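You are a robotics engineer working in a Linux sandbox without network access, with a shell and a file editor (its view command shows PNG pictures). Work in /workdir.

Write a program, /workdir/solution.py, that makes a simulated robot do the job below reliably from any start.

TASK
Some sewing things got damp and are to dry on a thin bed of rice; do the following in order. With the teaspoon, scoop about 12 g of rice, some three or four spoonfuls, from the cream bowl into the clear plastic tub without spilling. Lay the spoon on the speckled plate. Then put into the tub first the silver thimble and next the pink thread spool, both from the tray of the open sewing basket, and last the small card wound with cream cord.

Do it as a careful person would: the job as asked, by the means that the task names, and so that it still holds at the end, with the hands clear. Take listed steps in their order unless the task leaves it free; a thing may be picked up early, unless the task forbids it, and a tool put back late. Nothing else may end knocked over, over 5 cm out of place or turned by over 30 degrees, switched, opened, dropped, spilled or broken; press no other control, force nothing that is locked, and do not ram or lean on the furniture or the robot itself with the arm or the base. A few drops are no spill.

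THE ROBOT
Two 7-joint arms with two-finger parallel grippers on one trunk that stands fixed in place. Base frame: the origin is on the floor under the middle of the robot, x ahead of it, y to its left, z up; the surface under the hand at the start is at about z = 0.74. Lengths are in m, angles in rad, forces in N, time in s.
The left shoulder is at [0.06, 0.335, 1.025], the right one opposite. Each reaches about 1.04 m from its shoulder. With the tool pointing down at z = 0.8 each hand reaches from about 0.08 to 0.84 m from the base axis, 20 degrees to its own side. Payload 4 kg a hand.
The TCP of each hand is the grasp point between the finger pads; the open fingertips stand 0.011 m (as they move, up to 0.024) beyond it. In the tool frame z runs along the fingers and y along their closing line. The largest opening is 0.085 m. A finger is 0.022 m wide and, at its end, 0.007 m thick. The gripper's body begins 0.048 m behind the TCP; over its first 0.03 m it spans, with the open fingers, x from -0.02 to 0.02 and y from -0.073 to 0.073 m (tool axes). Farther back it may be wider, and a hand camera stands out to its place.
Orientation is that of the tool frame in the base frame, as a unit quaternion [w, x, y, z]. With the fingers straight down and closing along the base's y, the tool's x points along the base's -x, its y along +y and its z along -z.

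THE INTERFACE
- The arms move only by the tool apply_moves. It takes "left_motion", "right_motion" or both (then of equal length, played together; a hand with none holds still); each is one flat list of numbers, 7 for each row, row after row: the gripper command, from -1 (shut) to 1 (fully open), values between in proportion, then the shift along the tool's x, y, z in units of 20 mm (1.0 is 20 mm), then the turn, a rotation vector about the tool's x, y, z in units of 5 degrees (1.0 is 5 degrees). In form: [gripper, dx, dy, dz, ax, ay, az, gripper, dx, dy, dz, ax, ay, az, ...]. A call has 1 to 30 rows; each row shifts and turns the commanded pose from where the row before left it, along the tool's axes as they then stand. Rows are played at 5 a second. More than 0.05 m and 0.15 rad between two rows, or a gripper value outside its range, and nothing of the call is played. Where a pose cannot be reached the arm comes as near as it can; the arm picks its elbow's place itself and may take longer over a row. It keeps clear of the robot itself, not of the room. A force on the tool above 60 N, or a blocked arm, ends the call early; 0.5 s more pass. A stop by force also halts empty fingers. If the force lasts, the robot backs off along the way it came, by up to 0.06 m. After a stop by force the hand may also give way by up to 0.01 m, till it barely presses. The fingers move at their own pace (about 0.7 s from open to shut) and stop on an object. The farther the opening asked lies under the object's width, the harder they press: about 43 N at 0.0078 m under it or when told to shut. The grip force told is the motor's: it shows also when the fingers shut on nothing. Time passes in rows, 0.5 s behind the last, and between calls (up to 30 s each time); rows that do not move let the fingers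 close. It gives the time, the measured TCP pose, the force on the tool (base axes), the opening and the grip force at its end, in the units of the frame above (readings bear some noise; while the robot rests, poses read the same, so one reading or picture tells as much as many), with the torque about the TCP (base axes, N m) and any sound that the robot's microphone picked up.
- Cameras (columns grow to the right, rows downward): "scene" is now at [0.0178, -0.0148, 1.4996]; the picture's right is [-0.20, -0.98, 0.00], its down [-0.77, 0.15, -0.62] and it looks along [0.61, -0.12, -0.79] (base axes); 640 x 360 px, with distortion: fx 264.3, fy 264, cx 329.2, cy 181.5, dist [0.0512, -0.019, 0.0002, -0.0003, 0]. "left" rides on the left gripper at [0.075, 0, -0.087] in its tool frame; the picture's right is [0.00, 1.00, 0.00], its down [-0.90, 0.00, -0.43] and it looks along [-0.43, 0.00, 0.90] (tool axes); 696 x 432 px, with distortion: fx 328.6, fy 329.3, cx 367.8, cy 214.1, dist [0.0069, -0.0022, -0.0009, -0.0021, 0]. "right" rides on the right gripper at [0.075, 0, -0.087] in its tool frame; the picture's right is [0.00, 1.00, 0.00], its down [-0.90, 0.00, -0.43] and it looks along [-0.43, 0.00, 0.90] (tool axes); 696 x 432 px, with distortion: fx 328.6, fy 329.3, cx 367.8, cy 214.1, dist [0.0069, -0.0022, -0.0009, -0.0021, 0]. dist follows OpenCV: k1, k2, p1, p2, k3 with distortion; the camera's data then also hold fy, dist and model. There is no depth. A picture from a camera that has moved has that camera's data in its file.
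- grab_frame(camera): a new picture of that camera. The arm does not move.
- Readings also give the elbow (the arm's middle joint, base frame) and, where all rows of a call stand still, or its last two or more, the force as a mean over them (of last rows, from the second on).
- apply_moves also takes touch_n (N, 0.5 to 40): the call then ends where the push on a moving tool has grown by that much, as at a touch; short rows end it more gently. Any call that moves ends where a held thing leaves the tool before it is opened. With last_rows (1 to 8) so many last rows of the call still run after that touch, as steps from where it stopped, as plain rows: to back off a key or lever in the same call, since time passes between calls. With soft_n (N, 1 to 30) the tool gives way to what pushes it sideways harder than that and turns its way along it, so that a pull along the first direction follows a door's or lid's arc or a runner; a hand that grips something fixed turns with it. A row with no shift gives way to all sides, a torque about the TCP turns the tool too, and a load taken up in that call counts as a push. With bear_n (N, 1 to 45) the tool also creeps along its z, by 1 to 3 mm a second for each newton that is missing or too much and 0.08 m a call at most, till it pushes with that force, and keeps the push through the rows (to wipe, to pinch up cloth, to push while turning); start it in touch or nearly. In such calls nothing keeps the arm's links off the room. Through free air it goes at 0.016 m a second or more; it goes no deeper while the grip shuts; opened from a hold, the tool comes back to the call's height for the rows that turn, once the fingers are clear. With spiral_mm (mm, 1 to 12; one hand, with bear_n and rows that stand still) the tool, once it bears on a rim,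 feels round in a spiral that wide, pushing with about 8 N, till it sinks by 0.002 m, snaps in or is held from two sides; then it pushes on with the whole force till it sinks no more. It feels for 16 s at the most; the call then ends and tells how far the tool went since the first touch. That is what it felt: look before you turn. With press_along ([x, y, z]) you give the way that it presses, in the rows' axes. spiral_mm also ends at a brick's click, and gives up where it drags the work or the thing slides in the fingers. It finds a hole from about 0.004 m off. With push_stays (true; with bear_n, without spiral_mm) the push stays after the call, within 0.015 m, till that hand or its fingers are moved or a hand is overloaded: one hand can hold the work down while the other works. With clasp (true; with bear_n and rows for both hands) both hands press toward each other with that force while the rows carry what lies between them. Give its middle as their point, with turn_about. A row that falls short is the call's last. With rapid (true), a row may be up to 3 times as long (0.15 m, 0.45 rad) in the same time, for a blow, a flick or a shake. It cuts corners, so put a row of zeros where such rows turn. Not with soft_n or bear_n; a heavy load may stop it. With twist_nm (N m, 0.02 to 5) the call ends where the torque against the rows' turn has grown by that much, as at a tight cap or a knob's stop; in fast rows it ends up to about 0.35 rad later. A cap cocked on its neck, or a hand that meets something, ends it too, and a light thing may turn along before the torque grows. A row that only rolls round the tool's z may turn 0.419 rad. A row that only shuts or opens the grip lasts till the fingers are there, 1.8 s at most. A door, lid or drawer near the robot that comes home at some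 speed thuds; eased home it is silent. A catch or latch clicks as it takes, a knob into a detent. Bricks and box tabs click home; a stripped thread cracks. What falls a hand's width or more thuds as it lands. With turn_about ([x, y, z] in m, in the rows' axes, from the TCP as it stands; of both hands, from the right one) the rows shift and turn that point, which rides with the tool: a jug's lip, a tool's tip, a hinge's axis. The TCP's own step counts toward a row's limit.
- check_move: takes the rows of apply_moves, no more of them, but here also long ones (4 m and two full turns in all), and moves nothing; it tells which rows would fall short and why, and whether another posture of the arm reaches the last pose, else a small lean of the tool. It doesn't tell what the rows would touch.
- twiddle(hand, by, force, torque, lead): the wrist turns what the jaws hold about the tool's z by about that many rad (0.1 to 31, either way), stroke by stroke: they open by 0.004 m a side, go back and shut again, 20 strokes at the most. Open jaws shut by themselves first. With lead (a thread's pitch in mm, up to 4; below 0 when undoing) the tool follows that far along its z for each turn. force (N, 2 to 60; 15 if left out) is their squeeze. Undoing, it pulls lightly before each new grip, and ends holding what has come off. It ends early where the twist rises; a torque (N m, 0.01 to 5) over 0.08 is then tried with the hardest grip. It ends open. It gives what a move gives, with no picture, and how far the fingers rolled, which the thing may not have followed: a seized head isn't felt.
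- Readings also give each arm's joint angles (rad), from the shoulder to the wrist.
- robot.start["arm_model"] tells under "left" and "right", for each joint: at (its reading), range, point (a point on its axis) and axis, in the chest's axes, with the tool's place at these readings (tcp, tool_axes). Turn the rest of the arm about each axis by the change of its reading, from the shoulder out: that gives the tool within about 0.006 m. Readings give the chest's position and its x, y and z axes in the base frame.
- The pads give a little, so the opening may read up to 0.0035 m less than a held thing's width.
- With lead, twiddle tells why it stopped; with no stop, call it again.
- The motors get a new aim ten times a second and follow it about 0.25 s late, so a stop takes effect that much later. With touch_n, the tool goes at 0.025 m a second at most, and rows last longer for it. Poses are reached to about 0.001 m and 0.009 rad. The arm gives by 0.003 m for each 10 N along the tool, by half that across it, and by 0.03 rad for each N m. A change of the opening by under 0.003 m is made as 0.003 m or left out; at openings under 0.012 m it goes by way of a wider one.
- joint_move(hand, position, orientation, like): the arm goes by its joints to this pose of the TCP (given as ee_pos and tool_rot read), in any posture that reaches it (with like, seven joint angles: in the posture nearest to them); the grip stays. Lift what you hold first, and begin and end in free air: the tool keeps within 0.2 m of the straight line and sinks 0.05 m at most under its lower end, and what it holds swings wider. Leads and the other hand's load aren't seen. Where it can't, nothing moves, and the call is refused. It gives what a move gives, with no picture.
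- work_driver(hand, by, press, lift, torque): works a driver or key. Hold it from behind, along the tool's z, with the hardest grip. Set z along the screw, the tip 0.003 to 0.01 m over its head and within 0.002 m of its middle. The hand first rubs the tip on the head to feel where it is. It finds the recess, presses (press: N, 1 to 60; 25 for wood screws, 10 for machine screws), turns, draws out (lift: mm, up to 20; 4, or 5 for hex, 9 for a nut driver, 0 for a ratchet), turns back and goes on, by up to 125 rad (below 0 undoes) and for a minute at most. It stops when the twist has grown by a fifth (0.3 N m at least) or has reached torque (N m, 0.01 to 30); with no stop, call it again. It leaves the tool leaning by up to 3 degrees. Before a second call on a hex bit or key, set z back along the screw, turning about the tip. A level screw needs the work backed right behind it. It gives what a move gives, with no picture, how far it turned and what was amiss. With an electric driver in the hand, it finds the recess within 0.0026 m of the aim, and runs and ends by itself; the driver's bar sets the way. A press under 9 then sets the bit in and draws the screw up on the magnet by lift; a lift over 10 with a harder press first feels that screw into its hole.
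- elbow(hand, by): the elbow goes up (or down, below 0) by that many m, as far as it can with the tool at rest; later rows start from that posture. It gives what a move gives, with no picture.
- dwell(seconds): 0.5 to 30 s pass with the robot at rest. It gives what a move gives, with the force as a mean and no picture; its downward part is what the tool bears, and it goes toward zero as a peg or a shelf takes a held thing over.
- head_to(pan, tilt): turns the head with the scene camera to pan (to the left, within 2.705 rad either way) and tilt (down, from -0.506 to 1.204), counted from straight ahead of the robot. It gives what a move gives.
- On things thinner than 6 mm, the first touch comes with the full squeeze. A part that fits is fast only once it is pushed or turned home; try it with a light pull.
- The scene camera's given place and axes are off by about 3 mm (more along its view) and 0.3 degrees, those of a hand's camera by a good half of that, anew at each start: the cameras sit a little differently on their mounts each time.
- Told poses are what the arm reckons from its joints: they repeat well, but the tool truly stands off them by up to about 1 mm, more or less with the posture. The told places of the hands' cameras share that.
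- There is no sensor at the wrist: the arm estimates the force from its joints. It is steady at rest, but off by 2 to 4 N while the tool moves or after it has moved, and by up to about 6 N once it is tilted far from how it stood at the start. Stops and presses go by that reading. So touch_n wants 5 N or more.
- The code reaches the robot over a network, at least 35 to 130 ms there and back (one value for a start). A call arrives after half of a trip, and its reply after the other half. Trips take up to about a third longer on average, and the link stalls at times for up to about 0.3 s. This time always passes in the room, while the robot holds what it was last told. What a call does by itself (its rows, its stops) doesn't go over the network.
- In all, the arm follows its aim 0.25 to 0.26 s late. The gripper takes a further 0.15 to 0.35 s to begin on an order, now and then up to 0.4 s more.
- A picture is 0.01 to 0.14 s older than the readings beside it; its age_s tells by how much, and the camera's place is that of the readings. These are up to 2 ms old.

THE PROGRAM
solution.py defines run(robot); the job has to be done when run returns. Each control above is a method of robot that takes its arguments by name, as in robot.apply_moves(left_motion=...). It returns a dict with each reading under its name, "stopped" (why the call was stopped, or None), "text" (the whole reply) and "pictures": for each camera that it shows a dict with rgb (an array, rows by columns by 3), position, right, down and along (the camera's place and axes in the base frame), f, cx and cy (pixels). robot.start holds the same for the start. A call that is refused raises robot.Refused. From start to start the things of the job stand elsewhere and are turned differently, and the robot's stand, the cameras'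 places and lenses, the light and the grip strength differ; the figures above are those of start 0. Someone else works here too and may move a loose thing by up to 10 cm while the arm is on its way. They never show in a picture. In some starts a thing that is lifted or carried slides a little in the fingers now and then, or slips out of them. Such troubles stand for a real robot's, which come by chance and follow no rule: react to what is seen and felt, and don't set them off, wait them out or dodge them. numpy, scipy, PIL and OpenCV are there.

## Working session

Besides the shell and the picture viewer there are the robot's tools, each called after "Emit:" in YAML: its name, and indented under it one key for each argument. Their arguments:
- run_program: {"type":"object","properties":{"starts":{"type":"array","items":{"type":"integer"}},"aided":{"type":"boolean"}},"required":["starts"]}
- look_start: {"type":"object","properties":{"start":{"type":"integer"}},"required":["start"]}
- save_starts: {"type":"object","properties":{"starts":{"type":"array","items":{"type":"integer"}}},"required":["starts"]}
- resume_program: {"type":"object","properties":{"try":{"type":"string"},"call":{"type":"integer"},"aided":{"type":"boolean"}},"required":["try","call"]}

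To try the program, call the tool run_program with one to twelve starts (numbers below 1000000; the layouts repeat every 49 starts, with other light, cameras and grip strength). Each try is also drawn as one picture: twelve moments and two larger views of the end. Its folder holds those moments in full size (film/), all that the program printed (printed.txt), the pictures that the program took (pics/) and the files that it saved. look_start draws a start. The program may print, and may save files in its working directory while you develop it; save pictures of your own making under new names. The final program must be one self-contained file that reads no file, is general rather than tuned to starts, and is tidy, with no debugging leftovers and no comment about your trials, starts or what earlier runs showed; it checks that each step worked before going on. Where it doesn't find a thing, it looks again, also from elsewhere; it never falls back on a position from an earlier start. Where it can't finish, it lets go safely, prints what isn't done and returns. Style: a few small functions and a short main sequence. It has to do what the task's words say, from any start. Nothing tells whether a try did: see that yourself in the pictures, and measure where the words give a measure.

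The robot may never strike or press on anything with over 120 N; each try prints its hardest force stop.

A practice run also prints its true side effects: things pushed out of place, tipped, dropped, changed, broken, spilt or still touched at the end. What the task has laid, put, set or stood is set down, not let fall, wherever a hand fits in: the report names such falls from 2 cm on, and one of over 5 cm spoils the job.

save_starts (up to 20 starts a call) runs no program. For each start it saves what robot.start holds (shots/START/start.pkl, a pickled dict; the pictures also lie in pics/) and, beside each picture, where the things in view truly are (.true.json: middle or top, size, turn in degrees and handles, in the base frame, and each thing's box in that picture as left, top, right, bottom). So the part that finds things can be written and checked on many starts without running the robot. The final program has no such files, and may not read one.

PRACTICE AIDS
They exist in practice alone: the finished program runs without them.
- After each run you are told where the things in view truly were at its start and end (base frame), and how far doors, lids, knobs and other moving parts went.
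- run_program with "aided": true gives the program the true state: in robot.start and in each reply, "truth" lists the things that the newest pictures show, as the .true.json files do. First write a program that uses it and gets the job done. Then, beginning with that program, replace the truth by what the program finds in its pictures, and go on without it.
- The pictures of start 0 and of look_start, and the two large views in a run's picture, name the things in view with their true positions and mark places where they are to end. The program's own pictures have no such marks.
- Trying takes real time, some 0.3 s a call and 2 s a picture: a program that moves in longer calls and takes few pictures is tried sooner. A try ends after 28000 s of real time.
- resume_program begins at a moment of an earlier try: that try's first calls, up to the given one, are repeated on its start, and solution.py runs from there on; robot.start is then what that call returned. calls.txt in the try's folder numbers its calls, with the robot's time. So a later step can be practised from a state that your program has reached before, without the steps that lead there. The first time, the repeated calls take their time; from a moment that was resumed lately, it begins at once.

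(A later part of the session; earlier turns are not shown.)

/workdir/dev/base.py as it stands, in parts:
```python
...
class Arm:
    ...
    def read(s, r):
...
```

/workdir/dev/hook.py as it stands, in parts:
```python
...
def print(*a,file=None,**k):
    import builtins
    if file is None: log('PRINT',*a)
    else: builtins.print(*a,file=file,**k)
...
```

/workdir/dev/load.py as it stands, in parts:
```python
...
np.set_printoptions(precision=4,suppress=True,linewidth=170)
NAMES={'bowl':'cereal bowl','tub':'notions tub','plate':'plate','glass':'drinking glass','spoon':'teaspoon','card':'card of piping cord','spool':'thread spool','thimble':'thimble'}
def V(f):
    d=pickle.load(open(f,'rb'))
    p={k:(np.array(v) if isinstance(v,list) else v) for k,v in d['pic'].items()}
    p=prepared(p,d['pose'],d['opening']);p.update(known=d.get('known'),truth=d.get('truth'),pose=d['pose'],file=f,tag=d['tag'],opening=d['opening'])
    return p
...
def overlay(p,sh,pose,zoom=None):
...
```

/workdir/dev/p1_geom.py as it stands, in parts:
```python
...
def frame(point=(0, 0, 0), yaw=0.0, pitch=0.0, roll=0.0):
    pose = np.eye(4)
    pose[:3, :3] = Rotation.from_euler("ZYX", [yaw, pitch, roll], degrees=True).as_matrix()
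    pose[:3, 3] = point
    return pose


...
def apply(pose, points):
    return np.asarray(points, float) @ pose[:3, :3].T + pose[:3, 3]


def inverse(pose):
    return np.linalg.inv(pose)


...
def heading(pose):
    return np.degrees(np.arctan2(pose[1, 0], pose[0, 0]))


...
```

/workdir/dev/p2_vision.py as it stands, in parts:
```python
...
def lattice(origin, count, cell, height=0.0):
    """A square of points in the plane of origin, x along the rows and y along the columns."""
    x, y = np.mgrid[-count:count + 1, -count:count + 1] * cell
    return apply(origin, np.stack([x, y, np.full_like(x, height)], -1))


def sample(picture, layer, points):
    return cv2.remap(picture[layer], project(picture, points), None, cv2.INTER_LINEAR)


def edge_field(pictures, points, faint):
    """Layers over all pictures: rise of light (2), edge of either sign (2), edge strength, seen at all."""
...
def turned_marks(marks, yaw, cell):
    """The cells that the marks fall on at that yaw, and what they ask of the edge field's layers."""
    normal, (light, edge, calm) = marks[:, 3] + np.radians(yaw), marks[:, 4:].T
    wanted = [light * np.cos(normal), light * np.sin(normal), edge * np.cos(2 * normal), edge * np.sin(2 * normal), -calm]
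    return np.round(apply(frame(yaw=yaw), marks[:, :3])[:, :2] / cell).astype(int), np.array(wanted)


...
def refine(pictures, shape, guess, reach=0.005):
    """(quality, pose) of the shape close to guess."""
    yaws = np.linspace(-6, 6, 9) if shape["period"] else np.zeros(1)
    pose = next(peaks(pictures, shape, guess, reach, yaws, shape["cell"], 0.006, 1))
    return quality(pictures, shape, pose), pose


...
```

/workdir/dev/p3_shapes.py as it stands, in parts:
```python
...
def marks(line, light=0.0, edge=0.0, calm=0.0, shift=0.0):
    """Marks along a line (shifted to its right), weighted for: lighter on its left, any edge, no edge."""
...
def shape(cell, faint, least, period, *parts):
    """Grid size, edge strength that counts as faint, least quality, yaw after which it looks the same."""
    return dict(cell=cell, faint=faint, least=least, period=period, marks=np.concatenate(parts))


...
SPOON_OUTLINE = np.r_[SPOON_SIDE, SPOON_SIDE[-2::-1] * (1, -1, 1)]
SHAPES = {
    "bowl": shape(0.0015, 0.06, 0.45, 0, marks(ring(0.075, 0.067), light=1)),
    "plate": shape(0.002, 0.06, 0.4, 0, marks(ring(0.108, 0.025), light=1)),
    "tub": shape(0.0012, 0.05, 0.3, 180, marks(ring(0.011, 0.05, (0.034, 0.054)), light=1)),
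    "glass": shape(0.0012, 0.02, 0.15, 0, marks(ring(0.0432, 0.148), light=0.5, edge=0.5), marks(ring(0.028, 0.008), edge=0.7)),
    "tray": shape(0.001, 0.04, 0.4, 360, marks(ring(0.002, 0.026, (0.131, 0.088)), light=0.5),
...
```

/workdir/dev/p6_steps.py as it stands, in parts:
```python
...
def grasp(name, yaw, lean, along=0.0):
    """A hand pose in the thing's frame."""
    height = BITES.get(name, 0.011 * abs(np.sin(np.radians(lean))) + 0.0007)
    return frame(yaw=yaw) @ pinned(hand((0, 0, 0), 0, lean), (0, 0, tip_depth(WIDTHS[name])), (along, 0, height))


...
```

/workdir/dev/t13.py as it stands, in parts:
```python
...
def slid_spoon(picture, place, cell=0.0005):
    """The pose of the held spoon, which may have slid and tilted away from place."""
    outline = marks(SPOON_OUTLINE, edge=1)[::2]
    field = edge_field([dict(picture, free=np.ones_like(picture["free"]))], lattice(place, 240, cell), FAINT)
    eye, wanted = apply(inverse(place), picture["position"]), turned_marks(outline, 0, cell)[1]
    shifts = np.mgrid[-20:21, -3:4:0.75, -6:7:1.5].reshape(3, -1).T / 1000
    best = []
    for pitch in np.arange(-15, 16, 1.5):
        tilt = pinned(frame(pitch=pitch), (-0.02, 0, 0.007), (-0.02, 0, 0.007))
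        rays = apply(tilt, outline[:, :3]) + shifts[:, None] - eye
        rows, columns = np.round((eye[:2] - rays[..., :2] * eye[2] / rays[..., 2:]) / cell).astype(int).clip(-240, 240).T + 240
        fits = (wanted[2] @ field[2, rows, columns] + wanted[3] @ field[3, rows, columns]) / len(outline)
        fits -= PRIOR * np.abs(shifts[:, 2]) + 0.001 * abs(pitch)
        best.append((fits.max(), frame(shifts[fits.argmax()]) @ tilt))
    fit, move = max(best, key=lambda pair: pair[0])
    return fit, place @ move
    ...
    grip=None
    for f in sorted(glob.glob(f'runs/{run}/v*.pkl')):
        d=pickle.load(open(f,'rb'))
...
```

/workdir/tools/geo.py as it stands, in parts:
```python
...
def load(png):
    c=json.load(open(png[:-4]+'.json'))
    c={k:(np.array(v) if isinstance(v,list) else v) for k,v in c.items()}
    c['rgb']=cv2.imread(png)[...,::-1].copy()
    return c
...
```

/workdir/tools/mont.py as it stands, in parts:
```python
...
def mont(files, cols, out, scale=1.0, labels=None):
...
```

View /workdir/view/s.png

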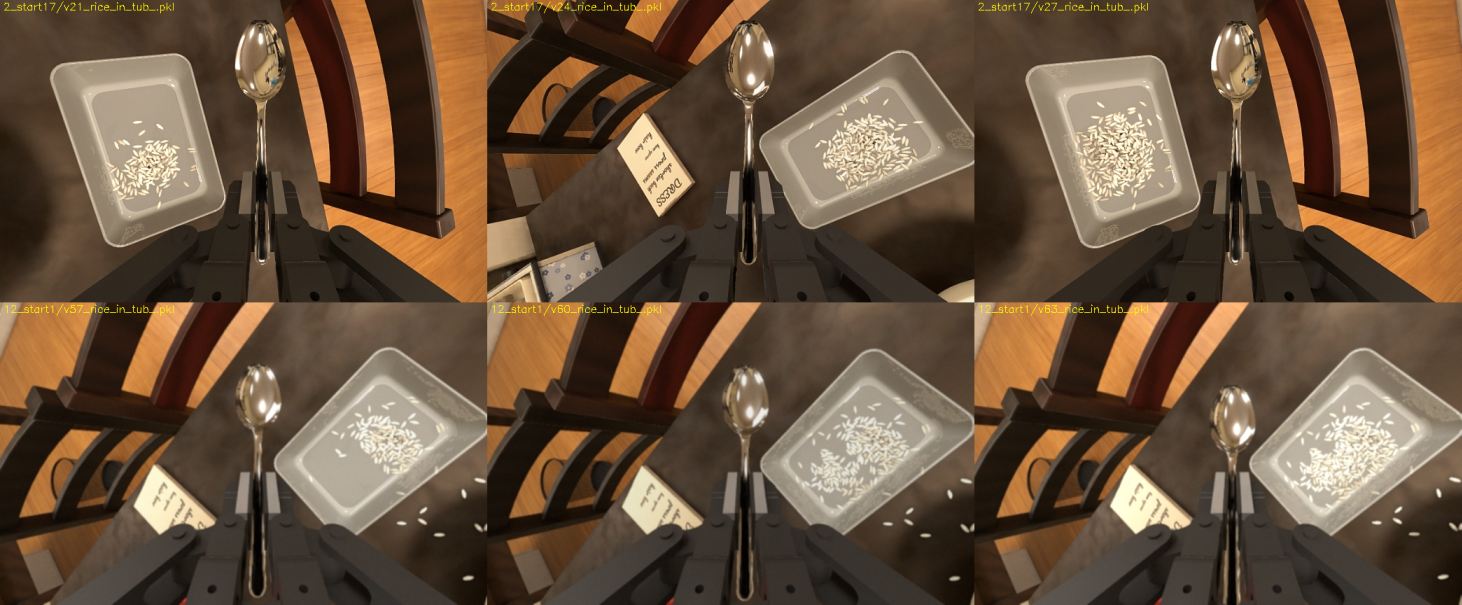

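```bash
cd /workdir && python - <<'E'
import pickle,numpy as np
np.set_printoptions(precision=1,suppress=True,linewidth=200)
for s in('left','right'):
    Q=[];P=[];E=[]
    for k in range(60):
        d=pickle.load(open(f'shots/{k}/start.pkl','rb'));Q.append(d[s+'_joint angles']);P.append(d[s+'_ee_pos']);E.append(d[s+'_elbow'])
    Q,P,E=map(np.array,(Q,P,E))
    print(s,'q',Q.min(0),np.median(Q,0),Q.max(0),'pos',P.min(0)*100,P.max(0)*100,'elb',E.min(0)*100,E.max(0)*100)
    for k in np.flatnonzero(np.abs(Q-np.median(Q,0)).max(1)>1): print('  ',k,Q[k],P[k]*100,E[k]*100)
print([j['range'] for j in d['arm_model']['right']['joints']] if 'joints' in d['arm_model']['right'] else d['arm_model']['right'].keys())
E
head -5 runs/012_start18/log.txt | cut -c1-200; grep -E "^ *[0-9.]+    l" runs/012_start17/log.txt | cut -c1-110 | awk 'NR%3==0' | head -20
```

```text
left q [-0.5  0.2 -1.2  1.2  0.1  1.3  2.4] [-0.   0.4 -0.6  1.4  0.2  1.4  2.5] [ 0.2  0.6 -0.3  1.5  0.5  1.6  2.9] pos [ 41.7  10.5 100.1] [ 53.1  27.6 113.2] elb [ 14.6  30.5 137.6] [ 29.2  43.9 143.7]
right q [-0.8  0.3 -1.5  1.3 -0.5  1.3 -2.7] [-0.4  0.5 -1.1  1.5  0.4  1.5  2.5] [0.4 0.7 0.9 1.6 0.7 1.6 2.6] pos [ 40.1 -37.7 100.2] [ 56.5 -12.7 112.6] elb [ 15.6 -50.6 135.5] [ 28.4 -23.1 143.1]
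   18 [ 0.4  0.6  0.9  1.3 -0.5  1.4 -2.7] [ 56.  -37.7 101.9] [ 27.9 -24.2 137.3]
   31 [ 0.4  0.6  0.9  1.4 -0.5  1.4 -2.7] [ 56.5 -36.  100.2] [ 28.4 -23.1 136.7]
dict_keys(['at', 'range', 'point', 'axis', 'slides', 'tcp', 'tool_axes'])
   0.0    l (429 165 1108) yaw 180 gap 0.0851 elb (167 339 1432) q [-0.0, 0.3, -0.6, 1.4, 0.1, 1.5, 2.6] 
   0.0    r (560 -377 1019) yaw 180 gap 0.0851 elb (279 -242 1373) q [0.4, 0.6, 0.9, 1.3, -0.5, 1.4, -2.7] 
   0.0 >> survey
   6.3    l (388 350 1089) yaw -0 gap 0.0851 elb (-42 275 1429) q [-0.5, -0.3, -0.3, 2.0, -0.2, 1.0, 0.3] 
   7.8    l (389 310 1090) yaw -0 gap 0.0851 elb (-49 273 1427) q [-0.5, -0.3, -0.4, 2.0, -0.2, 1.0, 0.2] 
   7.8    l (389 310 1090) yaw -0 gap 0.0851 elb (-50 278 1428) q [-0.5, -0.3, -0.4, 2.0, -0.2, 1.0, 0.2] 
  13.1    l (589 280 1088) yaw 0 gap 0.0851 elb (169 385 1427) q [-0.4, 0.3, -0.7, 1.5, 0.4, 1.0, -0.4] 
  18.3    l (729 240 1090) yaw -0 gap 0.0851 elb (309 365 1362) q [-0.1, 0.7, -0.6, 1.0, 0.5, 1.2, -0.4] 
 200.3    l (775 367 892) yaw 75 gap 0.0317 elb (438 315 1208) q [0.1, 1.1, -0.2, 0.5, 0.5, 1.5, -1.5] 
 205.7    l (774 369 843) yaw 75 gap 0.0168 elb (443 315 1198) q [0.1, 1.1, -0.2, 0.6, 0.5, 1.3, -1.5] 
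 212.8    l (480 62 797) yaw 90 gap 0.0168 elb (326 140 1289) q [0.6, 0.9, -0.2, 1.4, 0.4, 1.2, -2.6] 
 218.2    l (479 62 802) yaw 90 gap 0.0237 elb (323 139 1293) q [0.6, 0.9, -0.2, 1.4, 0.4, 1.2, -2.5] 
 252.3    l (600 349 1091) yaw -0 gap 0.0435 elb (212 407 1410) q [-0.4, 0.4, -0.6, 1.3, 0.3, 1.2, -0.2] 
 257.9    l (829 351 842) yaw -0 gap 0.0435 elb (426 408 1217) q [-0.2, 1.1, -0.5, 0.8, 0.5, 0.9, -0.2] 
 265.9    l (472 69 814) yaw -0 gap 0.0288 elb (264 204 1371) q [0.6, 0.6, -0.2, 2.0, 0.9, 0.4, -1.5] 
 270.5    l (472 71 772) yaw 0 gap 0.036 elb (270 163 1349) q [0.7, 0.7, -0.0, 2.0, 1.0, 0.3, -1.6] 
 276.2    l (599 349 1091) yaw 0 gap 0.036 elb (210 398 1412) q [-0.4, 0.4, -0.5, 1.3, 0.3, 1.2, -0.2] 
```

```bash
cd /workdir && cat > dev/t14.py <<'E'
exec(open('dev/load.py').read())
ims=[]
for f in sorted(glob.glob(sys.argv[1])):
    p=V(f);d=pickle.load(open(f,'rb'));T=d['places']['tub']
    q,T2=refine([p],SHAPES['tub'],T,.008)
    im=sample(p,'rgb',lattice(T2,130,.0005,.005))[...,::-1].astype(np.uint8)[30:-30].copy()
    cv2.line(im,(130,0),(130,199),(0,255,0),1);ims.append(im)
    print(f[-28:],'%.2f'%q,'yaw %.0f'%heading(T),'hand %.0f'%heading(p['pose']))
mont(ims,6,'view/s.png',1.0,None)
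E
python dev/t14.py 'runs/012_start1*/v*rice_in*'; grep -A4 ">> pour" runs/012_start17/log.txt | cut -c1-60 | grep " r "; cat tools/mont.py
```

```text
_start1/v57_rice_in_tub_.pkl 0.96 yaw -0 hand -56
_start1/v60_rice_in_tub_.pkl 0.96 yaw 1 hand -56
_start1/v63_rice_in_tub_.pkl 0.97 yaw -0 hand -56
start17/v21_rice_in_tub_.pkl 0.96 yaw -0 hand 86
start17/v24_rice_in_tub_.pkl 0.91 yaw -0 hand -41
start17/v27_rice_in_tub_.pkl 0.94 yaw -0 hand 86
  96.2    r (797 -301 848) yaw 75 gap 0.008 elb (448 -439 11
 101.0    r (781 -224 864) yaw 69 gap 0.008 elb (421 -148 11
 128.0    r (701 -178 868) yaw 30 gap 0.008 elb (350 -340 13
 133.3    r (734 -114 847) yaw -30 gap 0.008 elb (346 -127 1
 167.6    r (792 -284 848) yaw 75 gap 0.008 elb (445 -431 11
 172.4    r (782 -200 865) yaw 69 gap 0.008 elb (415 -125 11
import sys, cv2, numpy as np
def mont(files, cols, out, scale=1.0, labels=None):
    ims=[cv2.imread(f) if isinstance(f,str) else f for f in files]
    h=max(i.shape[0] for i in ims); w=max(i.shape[1] for i in ims)
    rows=(len(ims)+cols-1)//cols
    M=np.zeros((rows*h,cols*w,3),np.uint8)
    for k,i in enumerate(ims):
        i=i.copy()
        t=labels[k] if labels else (files[k][-28:] if isinstance(files[k],str) else str(k))
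        cv2.putText(i,str(t),(4,14),0,0.5,(0,255,255),1)
        M[k//cols*h:k//cols*h+i.shape[0],k%cols*w:k%cols*w+i.shape[1]]=i
    if scale!=1: M=cv2.resize(M,None,fx=scale,fy=scale,interpolation=cv2.INTER_AREA if scale<1 else cv2.INTER_CUBIC)
    cv2.imwrite(out,M)
if __name__=='__main__':
    mont(sys.argv[4:],int(sys.argv[2]),sys.argv[1],float(sys.argv[3]))
```

View /workdir/view/s.png

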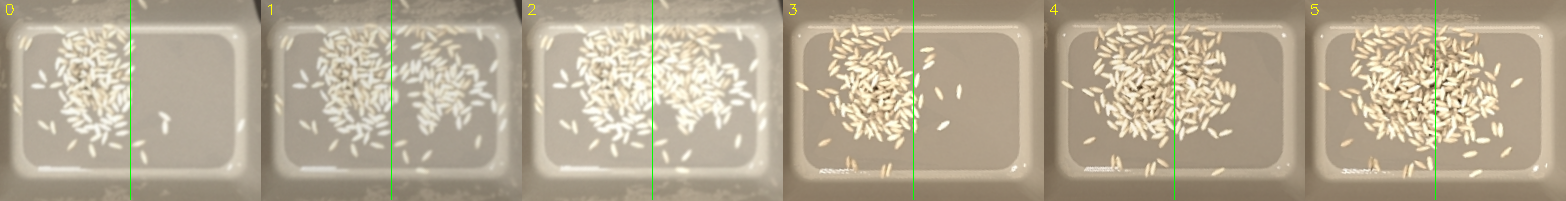

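```bash
cd /workdir && cat > dev/t15.py <<'E'
exec(open('dev/load.py').read())
def slide(picture, place, cell=0.0004):
    outline = marks(SPOON_OUTLINE[LO:-LO], edge=1)
    field = edge_field([picture], lattice(place, 300, cell, .011), FAINT)
    eye, wanted = apply(inverse(place), picture["position"]), turned_marks(outline, 0, cell)[1]
    shifts = np.mgrid[-30:30, -4:4.1:0.5, -20:21].reshape(3, -1).T / 1000
    shifts=shifts[::2]
    rays = outline[:, :3] + shifts[:, None] - eye
    cells = np.float32((eye[:2] - rays[..., :2] * (eye[2]-.011) / rays[..., 2:]) / cell + 300)[..., ::-1]
    fits = sum(cv2.remap(field[k], cells, None, cv2.INTER_LINEAR) @ wanted[k] for k in (2, 3))/len(outline)
    return fits.max(), shifts[fits.argmax()]
FAINT=float(sys.argv[1]);LO=int(sys.argv[2])
for run in sys.argv[3:]:
    for f in sorted(glob.glob(f'runs/{run}/v*.pkl')):
        d=pickle.load(open(f,'rb'))
        if d['held']!='spoon': continue
        p=V(f);S=p['pose']@inverse(grasp('spoon',0,25,-.02))
        t=time.time();fit,sh=slide(p,S)
        tr=d['known']['teaspoon']
        e=(tr['centre']-apply(S,(0,0,.007)))@S[:3,:3]
        pitch=tr['tilt'] if S[2,2]>.99 else np.degrees(np.arccos(min(1,np.cos(np.radians(tr['tilt']))/S[2,2])))
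        print(f[-24:-4].rjust(22),'%.2f'%fit,np.round(sh*1000),'true',np.round(e*1000-(0,0,47*np.sin(np.radians(pitch)))),'%.1fs'%(time.time()-t))
E
OMP_NUM_THREADS=1 python dev/t15.py .05 6 012_start17 012_start1
```

```text
  17/v19_approach_bowl 0.45 [ 2. -0. -1.] true [ 3.  1. -2.] 0.5s
  t17/v20_approach_tub 0.29 [-6. -2.  1.] true [ 3.  0. -2.] 0.3s
  t17/v21_rice_in_tub_ 0.77 [ 1. -1.  1.] true [ 3.  1. -1.] 0.3s
  17/v22_approach_bowl 0.47 [ 3. -1. -3.] true [ 3.  0. -3.] 0.4s
  t17/v23_approach_tub 0.35 [ 1. -2.  0.] true [ 1.  1. -3.] 0.3s
  t17/v24_rice_in_tub_ 0.71 [ 1. -3. -1.] true [  1.   1. -11.] 0.3s
  17/v25_approach_bowl 0.36 [  7.  -3. -13.] true [ 2.  1. -3.] 0.3s
  t17/v26_approach_tub 0.35 [  3.  -2. -15.] true [ 3.  1. -4.] 0.4s
  t17/v27_rice_in_tub_ 0.80 [ 1. -2.  0.] true [ 3.  1. -1.] 0.4s
  7/v28_approach_plate 0.53 [ 2. -2. -3.] true [ 3. -1. -3.] 0.4s
  t1/v55_approach_bowl 0.48 [  0.   0. -10.] true [-3. -0. -5.] 0.3s
  rt1/v56_approach_tub 0.39 [-11.   1. -15.] true [-11.   1. -14.] 0.3s
  rt1/v57_rice_in_tub_ 0.56 [-13.   0. -17.] true [-12.   1. -19.] 0.4s
  t1/v58_approach_bowl 0.38 [-13.  -0. -14.] true [-15.   1. -16.] 0.3s
  rt1/v59_approach_tub 0.32 [-16.   1. -12.] true [-15.   0. -12.] 0.4s
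  rt1/v60_rice_in_tub_ 0.54 [-16.   0. -13.] true [-16.   0. -16.] 0.5s
  t1/v61_approach_bowl 0.23 [-19.   0. -20.] true [-19.   0. -14.] 0.4s
  rt1/v62_approach_tub 0.33 [-19.   1. -13.] true [-19.   1. -10.] 0.5s
  rt1/v63_rice_in_tub_ 0.42 [-27.   0. -16.] true [-26.  -0. -17.] 0.4s
  1/v64_approach_plate 0.50 [-27.   0. -20.] true [-26.   1. -13.] 0.3s
```

```bash
cd /workdir && cat > dev/t16.py <<'E'
exec(open('dev/load.py').read())
ims=[]
for f in sorted(sum([glob.glob(f'runs/{r}/v*{t}*.pkl') for r in sys.argv[1:] for t in ('lay_spoon','put_in_tub','bring_over')],[])):
    p=V(f);d=pickle.load(open(f,'rb'));n='spoon' if 'lay' in f else f.split('_')[-1][:-4]
    sh=SHAPES[n] if n!='thimble' else dict(SHAPES[n],cell=.0008,faint=.02)
    q,P=refine([p],sh,d['places'][n],.008)
    q2=refine([p],sh,d['places'][n]@frame((0,.02,0)),.008)[0]
    print(f[-34:],'%.2f'%q,'off %.2f'%q2,np.round(1000*(P[:2,3]-d['known'][NAMES[n]]['centre'][:2])))
    ims.append(overlay(p,sh,P,250))
mont(ims,6,'view/s.png',1.0,None)
E
python dev/t16.py 012_start17 012_start1
```

```text
runs/012_start1/v65_lay_spoon_.pkl -0.09 off 0.00 [  6. -17.]
_start1/v67_bring_over_thimble.pkl 0.25 off -0.04 [-2. -3.]
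_start1/v70_put_in_tub_thimble.pkl 0.03 off 0.01 [ 12. -12.]
12_start1/v72_bring_over_spool.pkl 0.96 off 0.07 [ 1. -2.]
12_start1/v77_put_in_tub_spool.pkl 0.90 off 0.01 [3. 0.]
012_start1/v80_put_in_tub_card.pkl 0.53 off 0.29 [2. 2.]
uns/012_start17/v29_lay_spoon_.pkl 0.01 off -0.34 [ 1. -1.]
start17/v31_bring_over_thimble.pkl 0.37 off 0.00 [3. 1.]
start17/v34_put_in_tub_thimble.pkl 0.25 off -0.05 [-2. -4.]
2_start17/v36_bring_over_spool.pkl 0.97 off -0.23 [3. 0.]
2_start17/v39_put_in_tub_spool.pkl 0.94 off 0.12 [-0. -3.]
12_start17/v42_put_in_tub_card.pkl 0.64 off 0.29 [-2. -3.]
```

View /workdir/view/s.png

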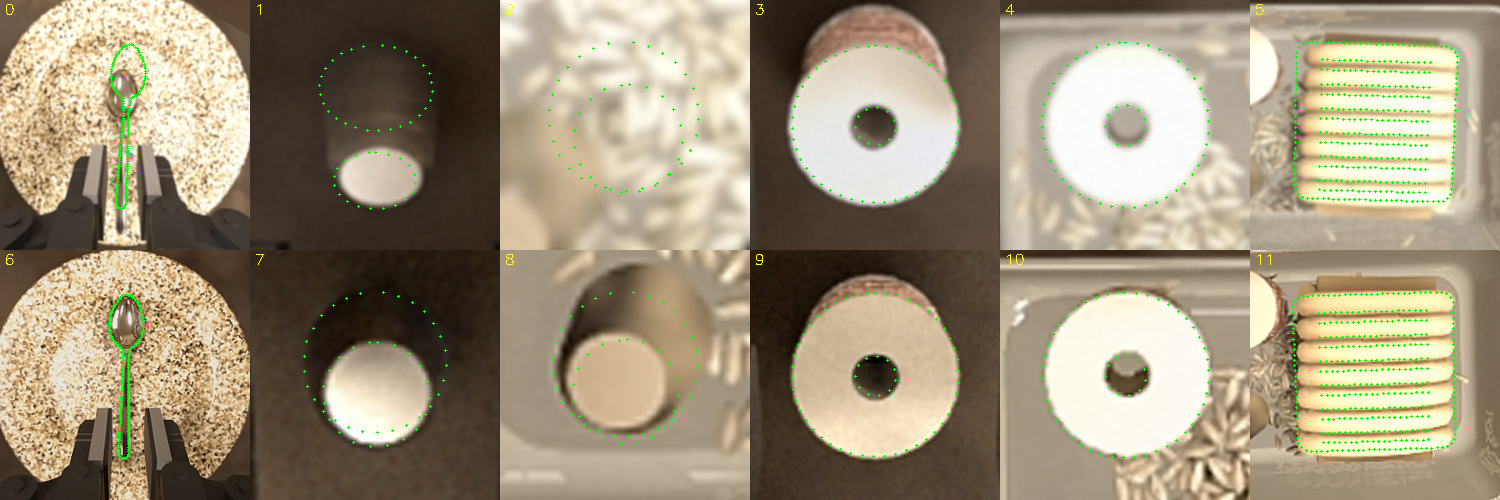

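```bash
cd /workdir && ls runs/00[5-9]*/v*.pkl | sed 's/.*\///; s/v[0-9]*_//' | sort | uniq -c | sort -rn | head -30 | tr '\n' ';'; cat > dev/t17.py <<'E'
exec(open('dev/load.py').read())
fs=glob.glob('runs/012_*/v*lay_spoon*')
for cell,faint in ((.001,.3),(.0015,.15),(.0015,.4),(.002,.15),(.002,.4),(.003,.2)):
    sh=shape(cell,faint,0,360,marks(SPOON_OUTLINE,light=-1))
    s=''
    for f in fs:
        p=V(f);t=p['known']['teaspoon'];S=frame((*t['centre'][:2],.748),t['yaw'])
        s+=' | %.2f off'%refine([p],sh,S,.008)[0]+''.join(' %.2f'%refine([p],sh,S@frame((0,y,0)),.015)[0] for y in(-.06,-.04,.04,.06))
    print(cell,faint,s)
E
python dev/t17.py
```

```text
      8 survey.pkl;      8 spoon_held.pkl;      6 tub.pkl;      6 tray.pkl;      4 thimble_over.pkl;      4 thimble_near.pkl;      4 thimble_held.pkl;      4 spool_over.pkl;      4 spool_near.pkl;      4 spool_held.pkl;      4 laid.pkl;      3 spoon_near.pkl;      3 spoon_hover.pkl;      3 spoon_grip.pkl;      3 spoon.pkl;      2 thimble_right.pkl;      2 thimble_left.pkl;      2 spoon_laid.pkl;      2 spool_right.pkl;      2 spool_left.pkl;      2 lost.pkl;      2 cord_right.pkl;      2 cord_over.pkl;      2 cord_near.pkl;      2 cord_held.pkl;0.001 0.3  | 0.25 off 0.01 -0.01 0.06 0.01 | 0.17 off 0.00 0.00 0.02 0.00
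0.0015 0.15  | 0.30 off 0.04 -0.01 0.03 0.01 | 0.30 off -0.01 0.02 -0.02 0.02
0.0015 0.4  | 0.23 off 0.02 -0.00 0.04 0.01 | 0.16 off -0.01 0.00 -0.01 0.01
0.002 0.15  | 0.50 off 0.06 -0.02 0.02 0.02 | 0.29 off 0.12 0.12 -0.03 -0.04
0.002 0.4  | 0.24 off 0.03 -0.01 0.01 0.00 | 0.15 off 0.03 0.03 -0.01 -0.02
0.003 0.2  | 0.52 off 0.03 -0.03 0.03 0.09 | 0.17 off -0.00 0.00 -0.03 -0.02
```

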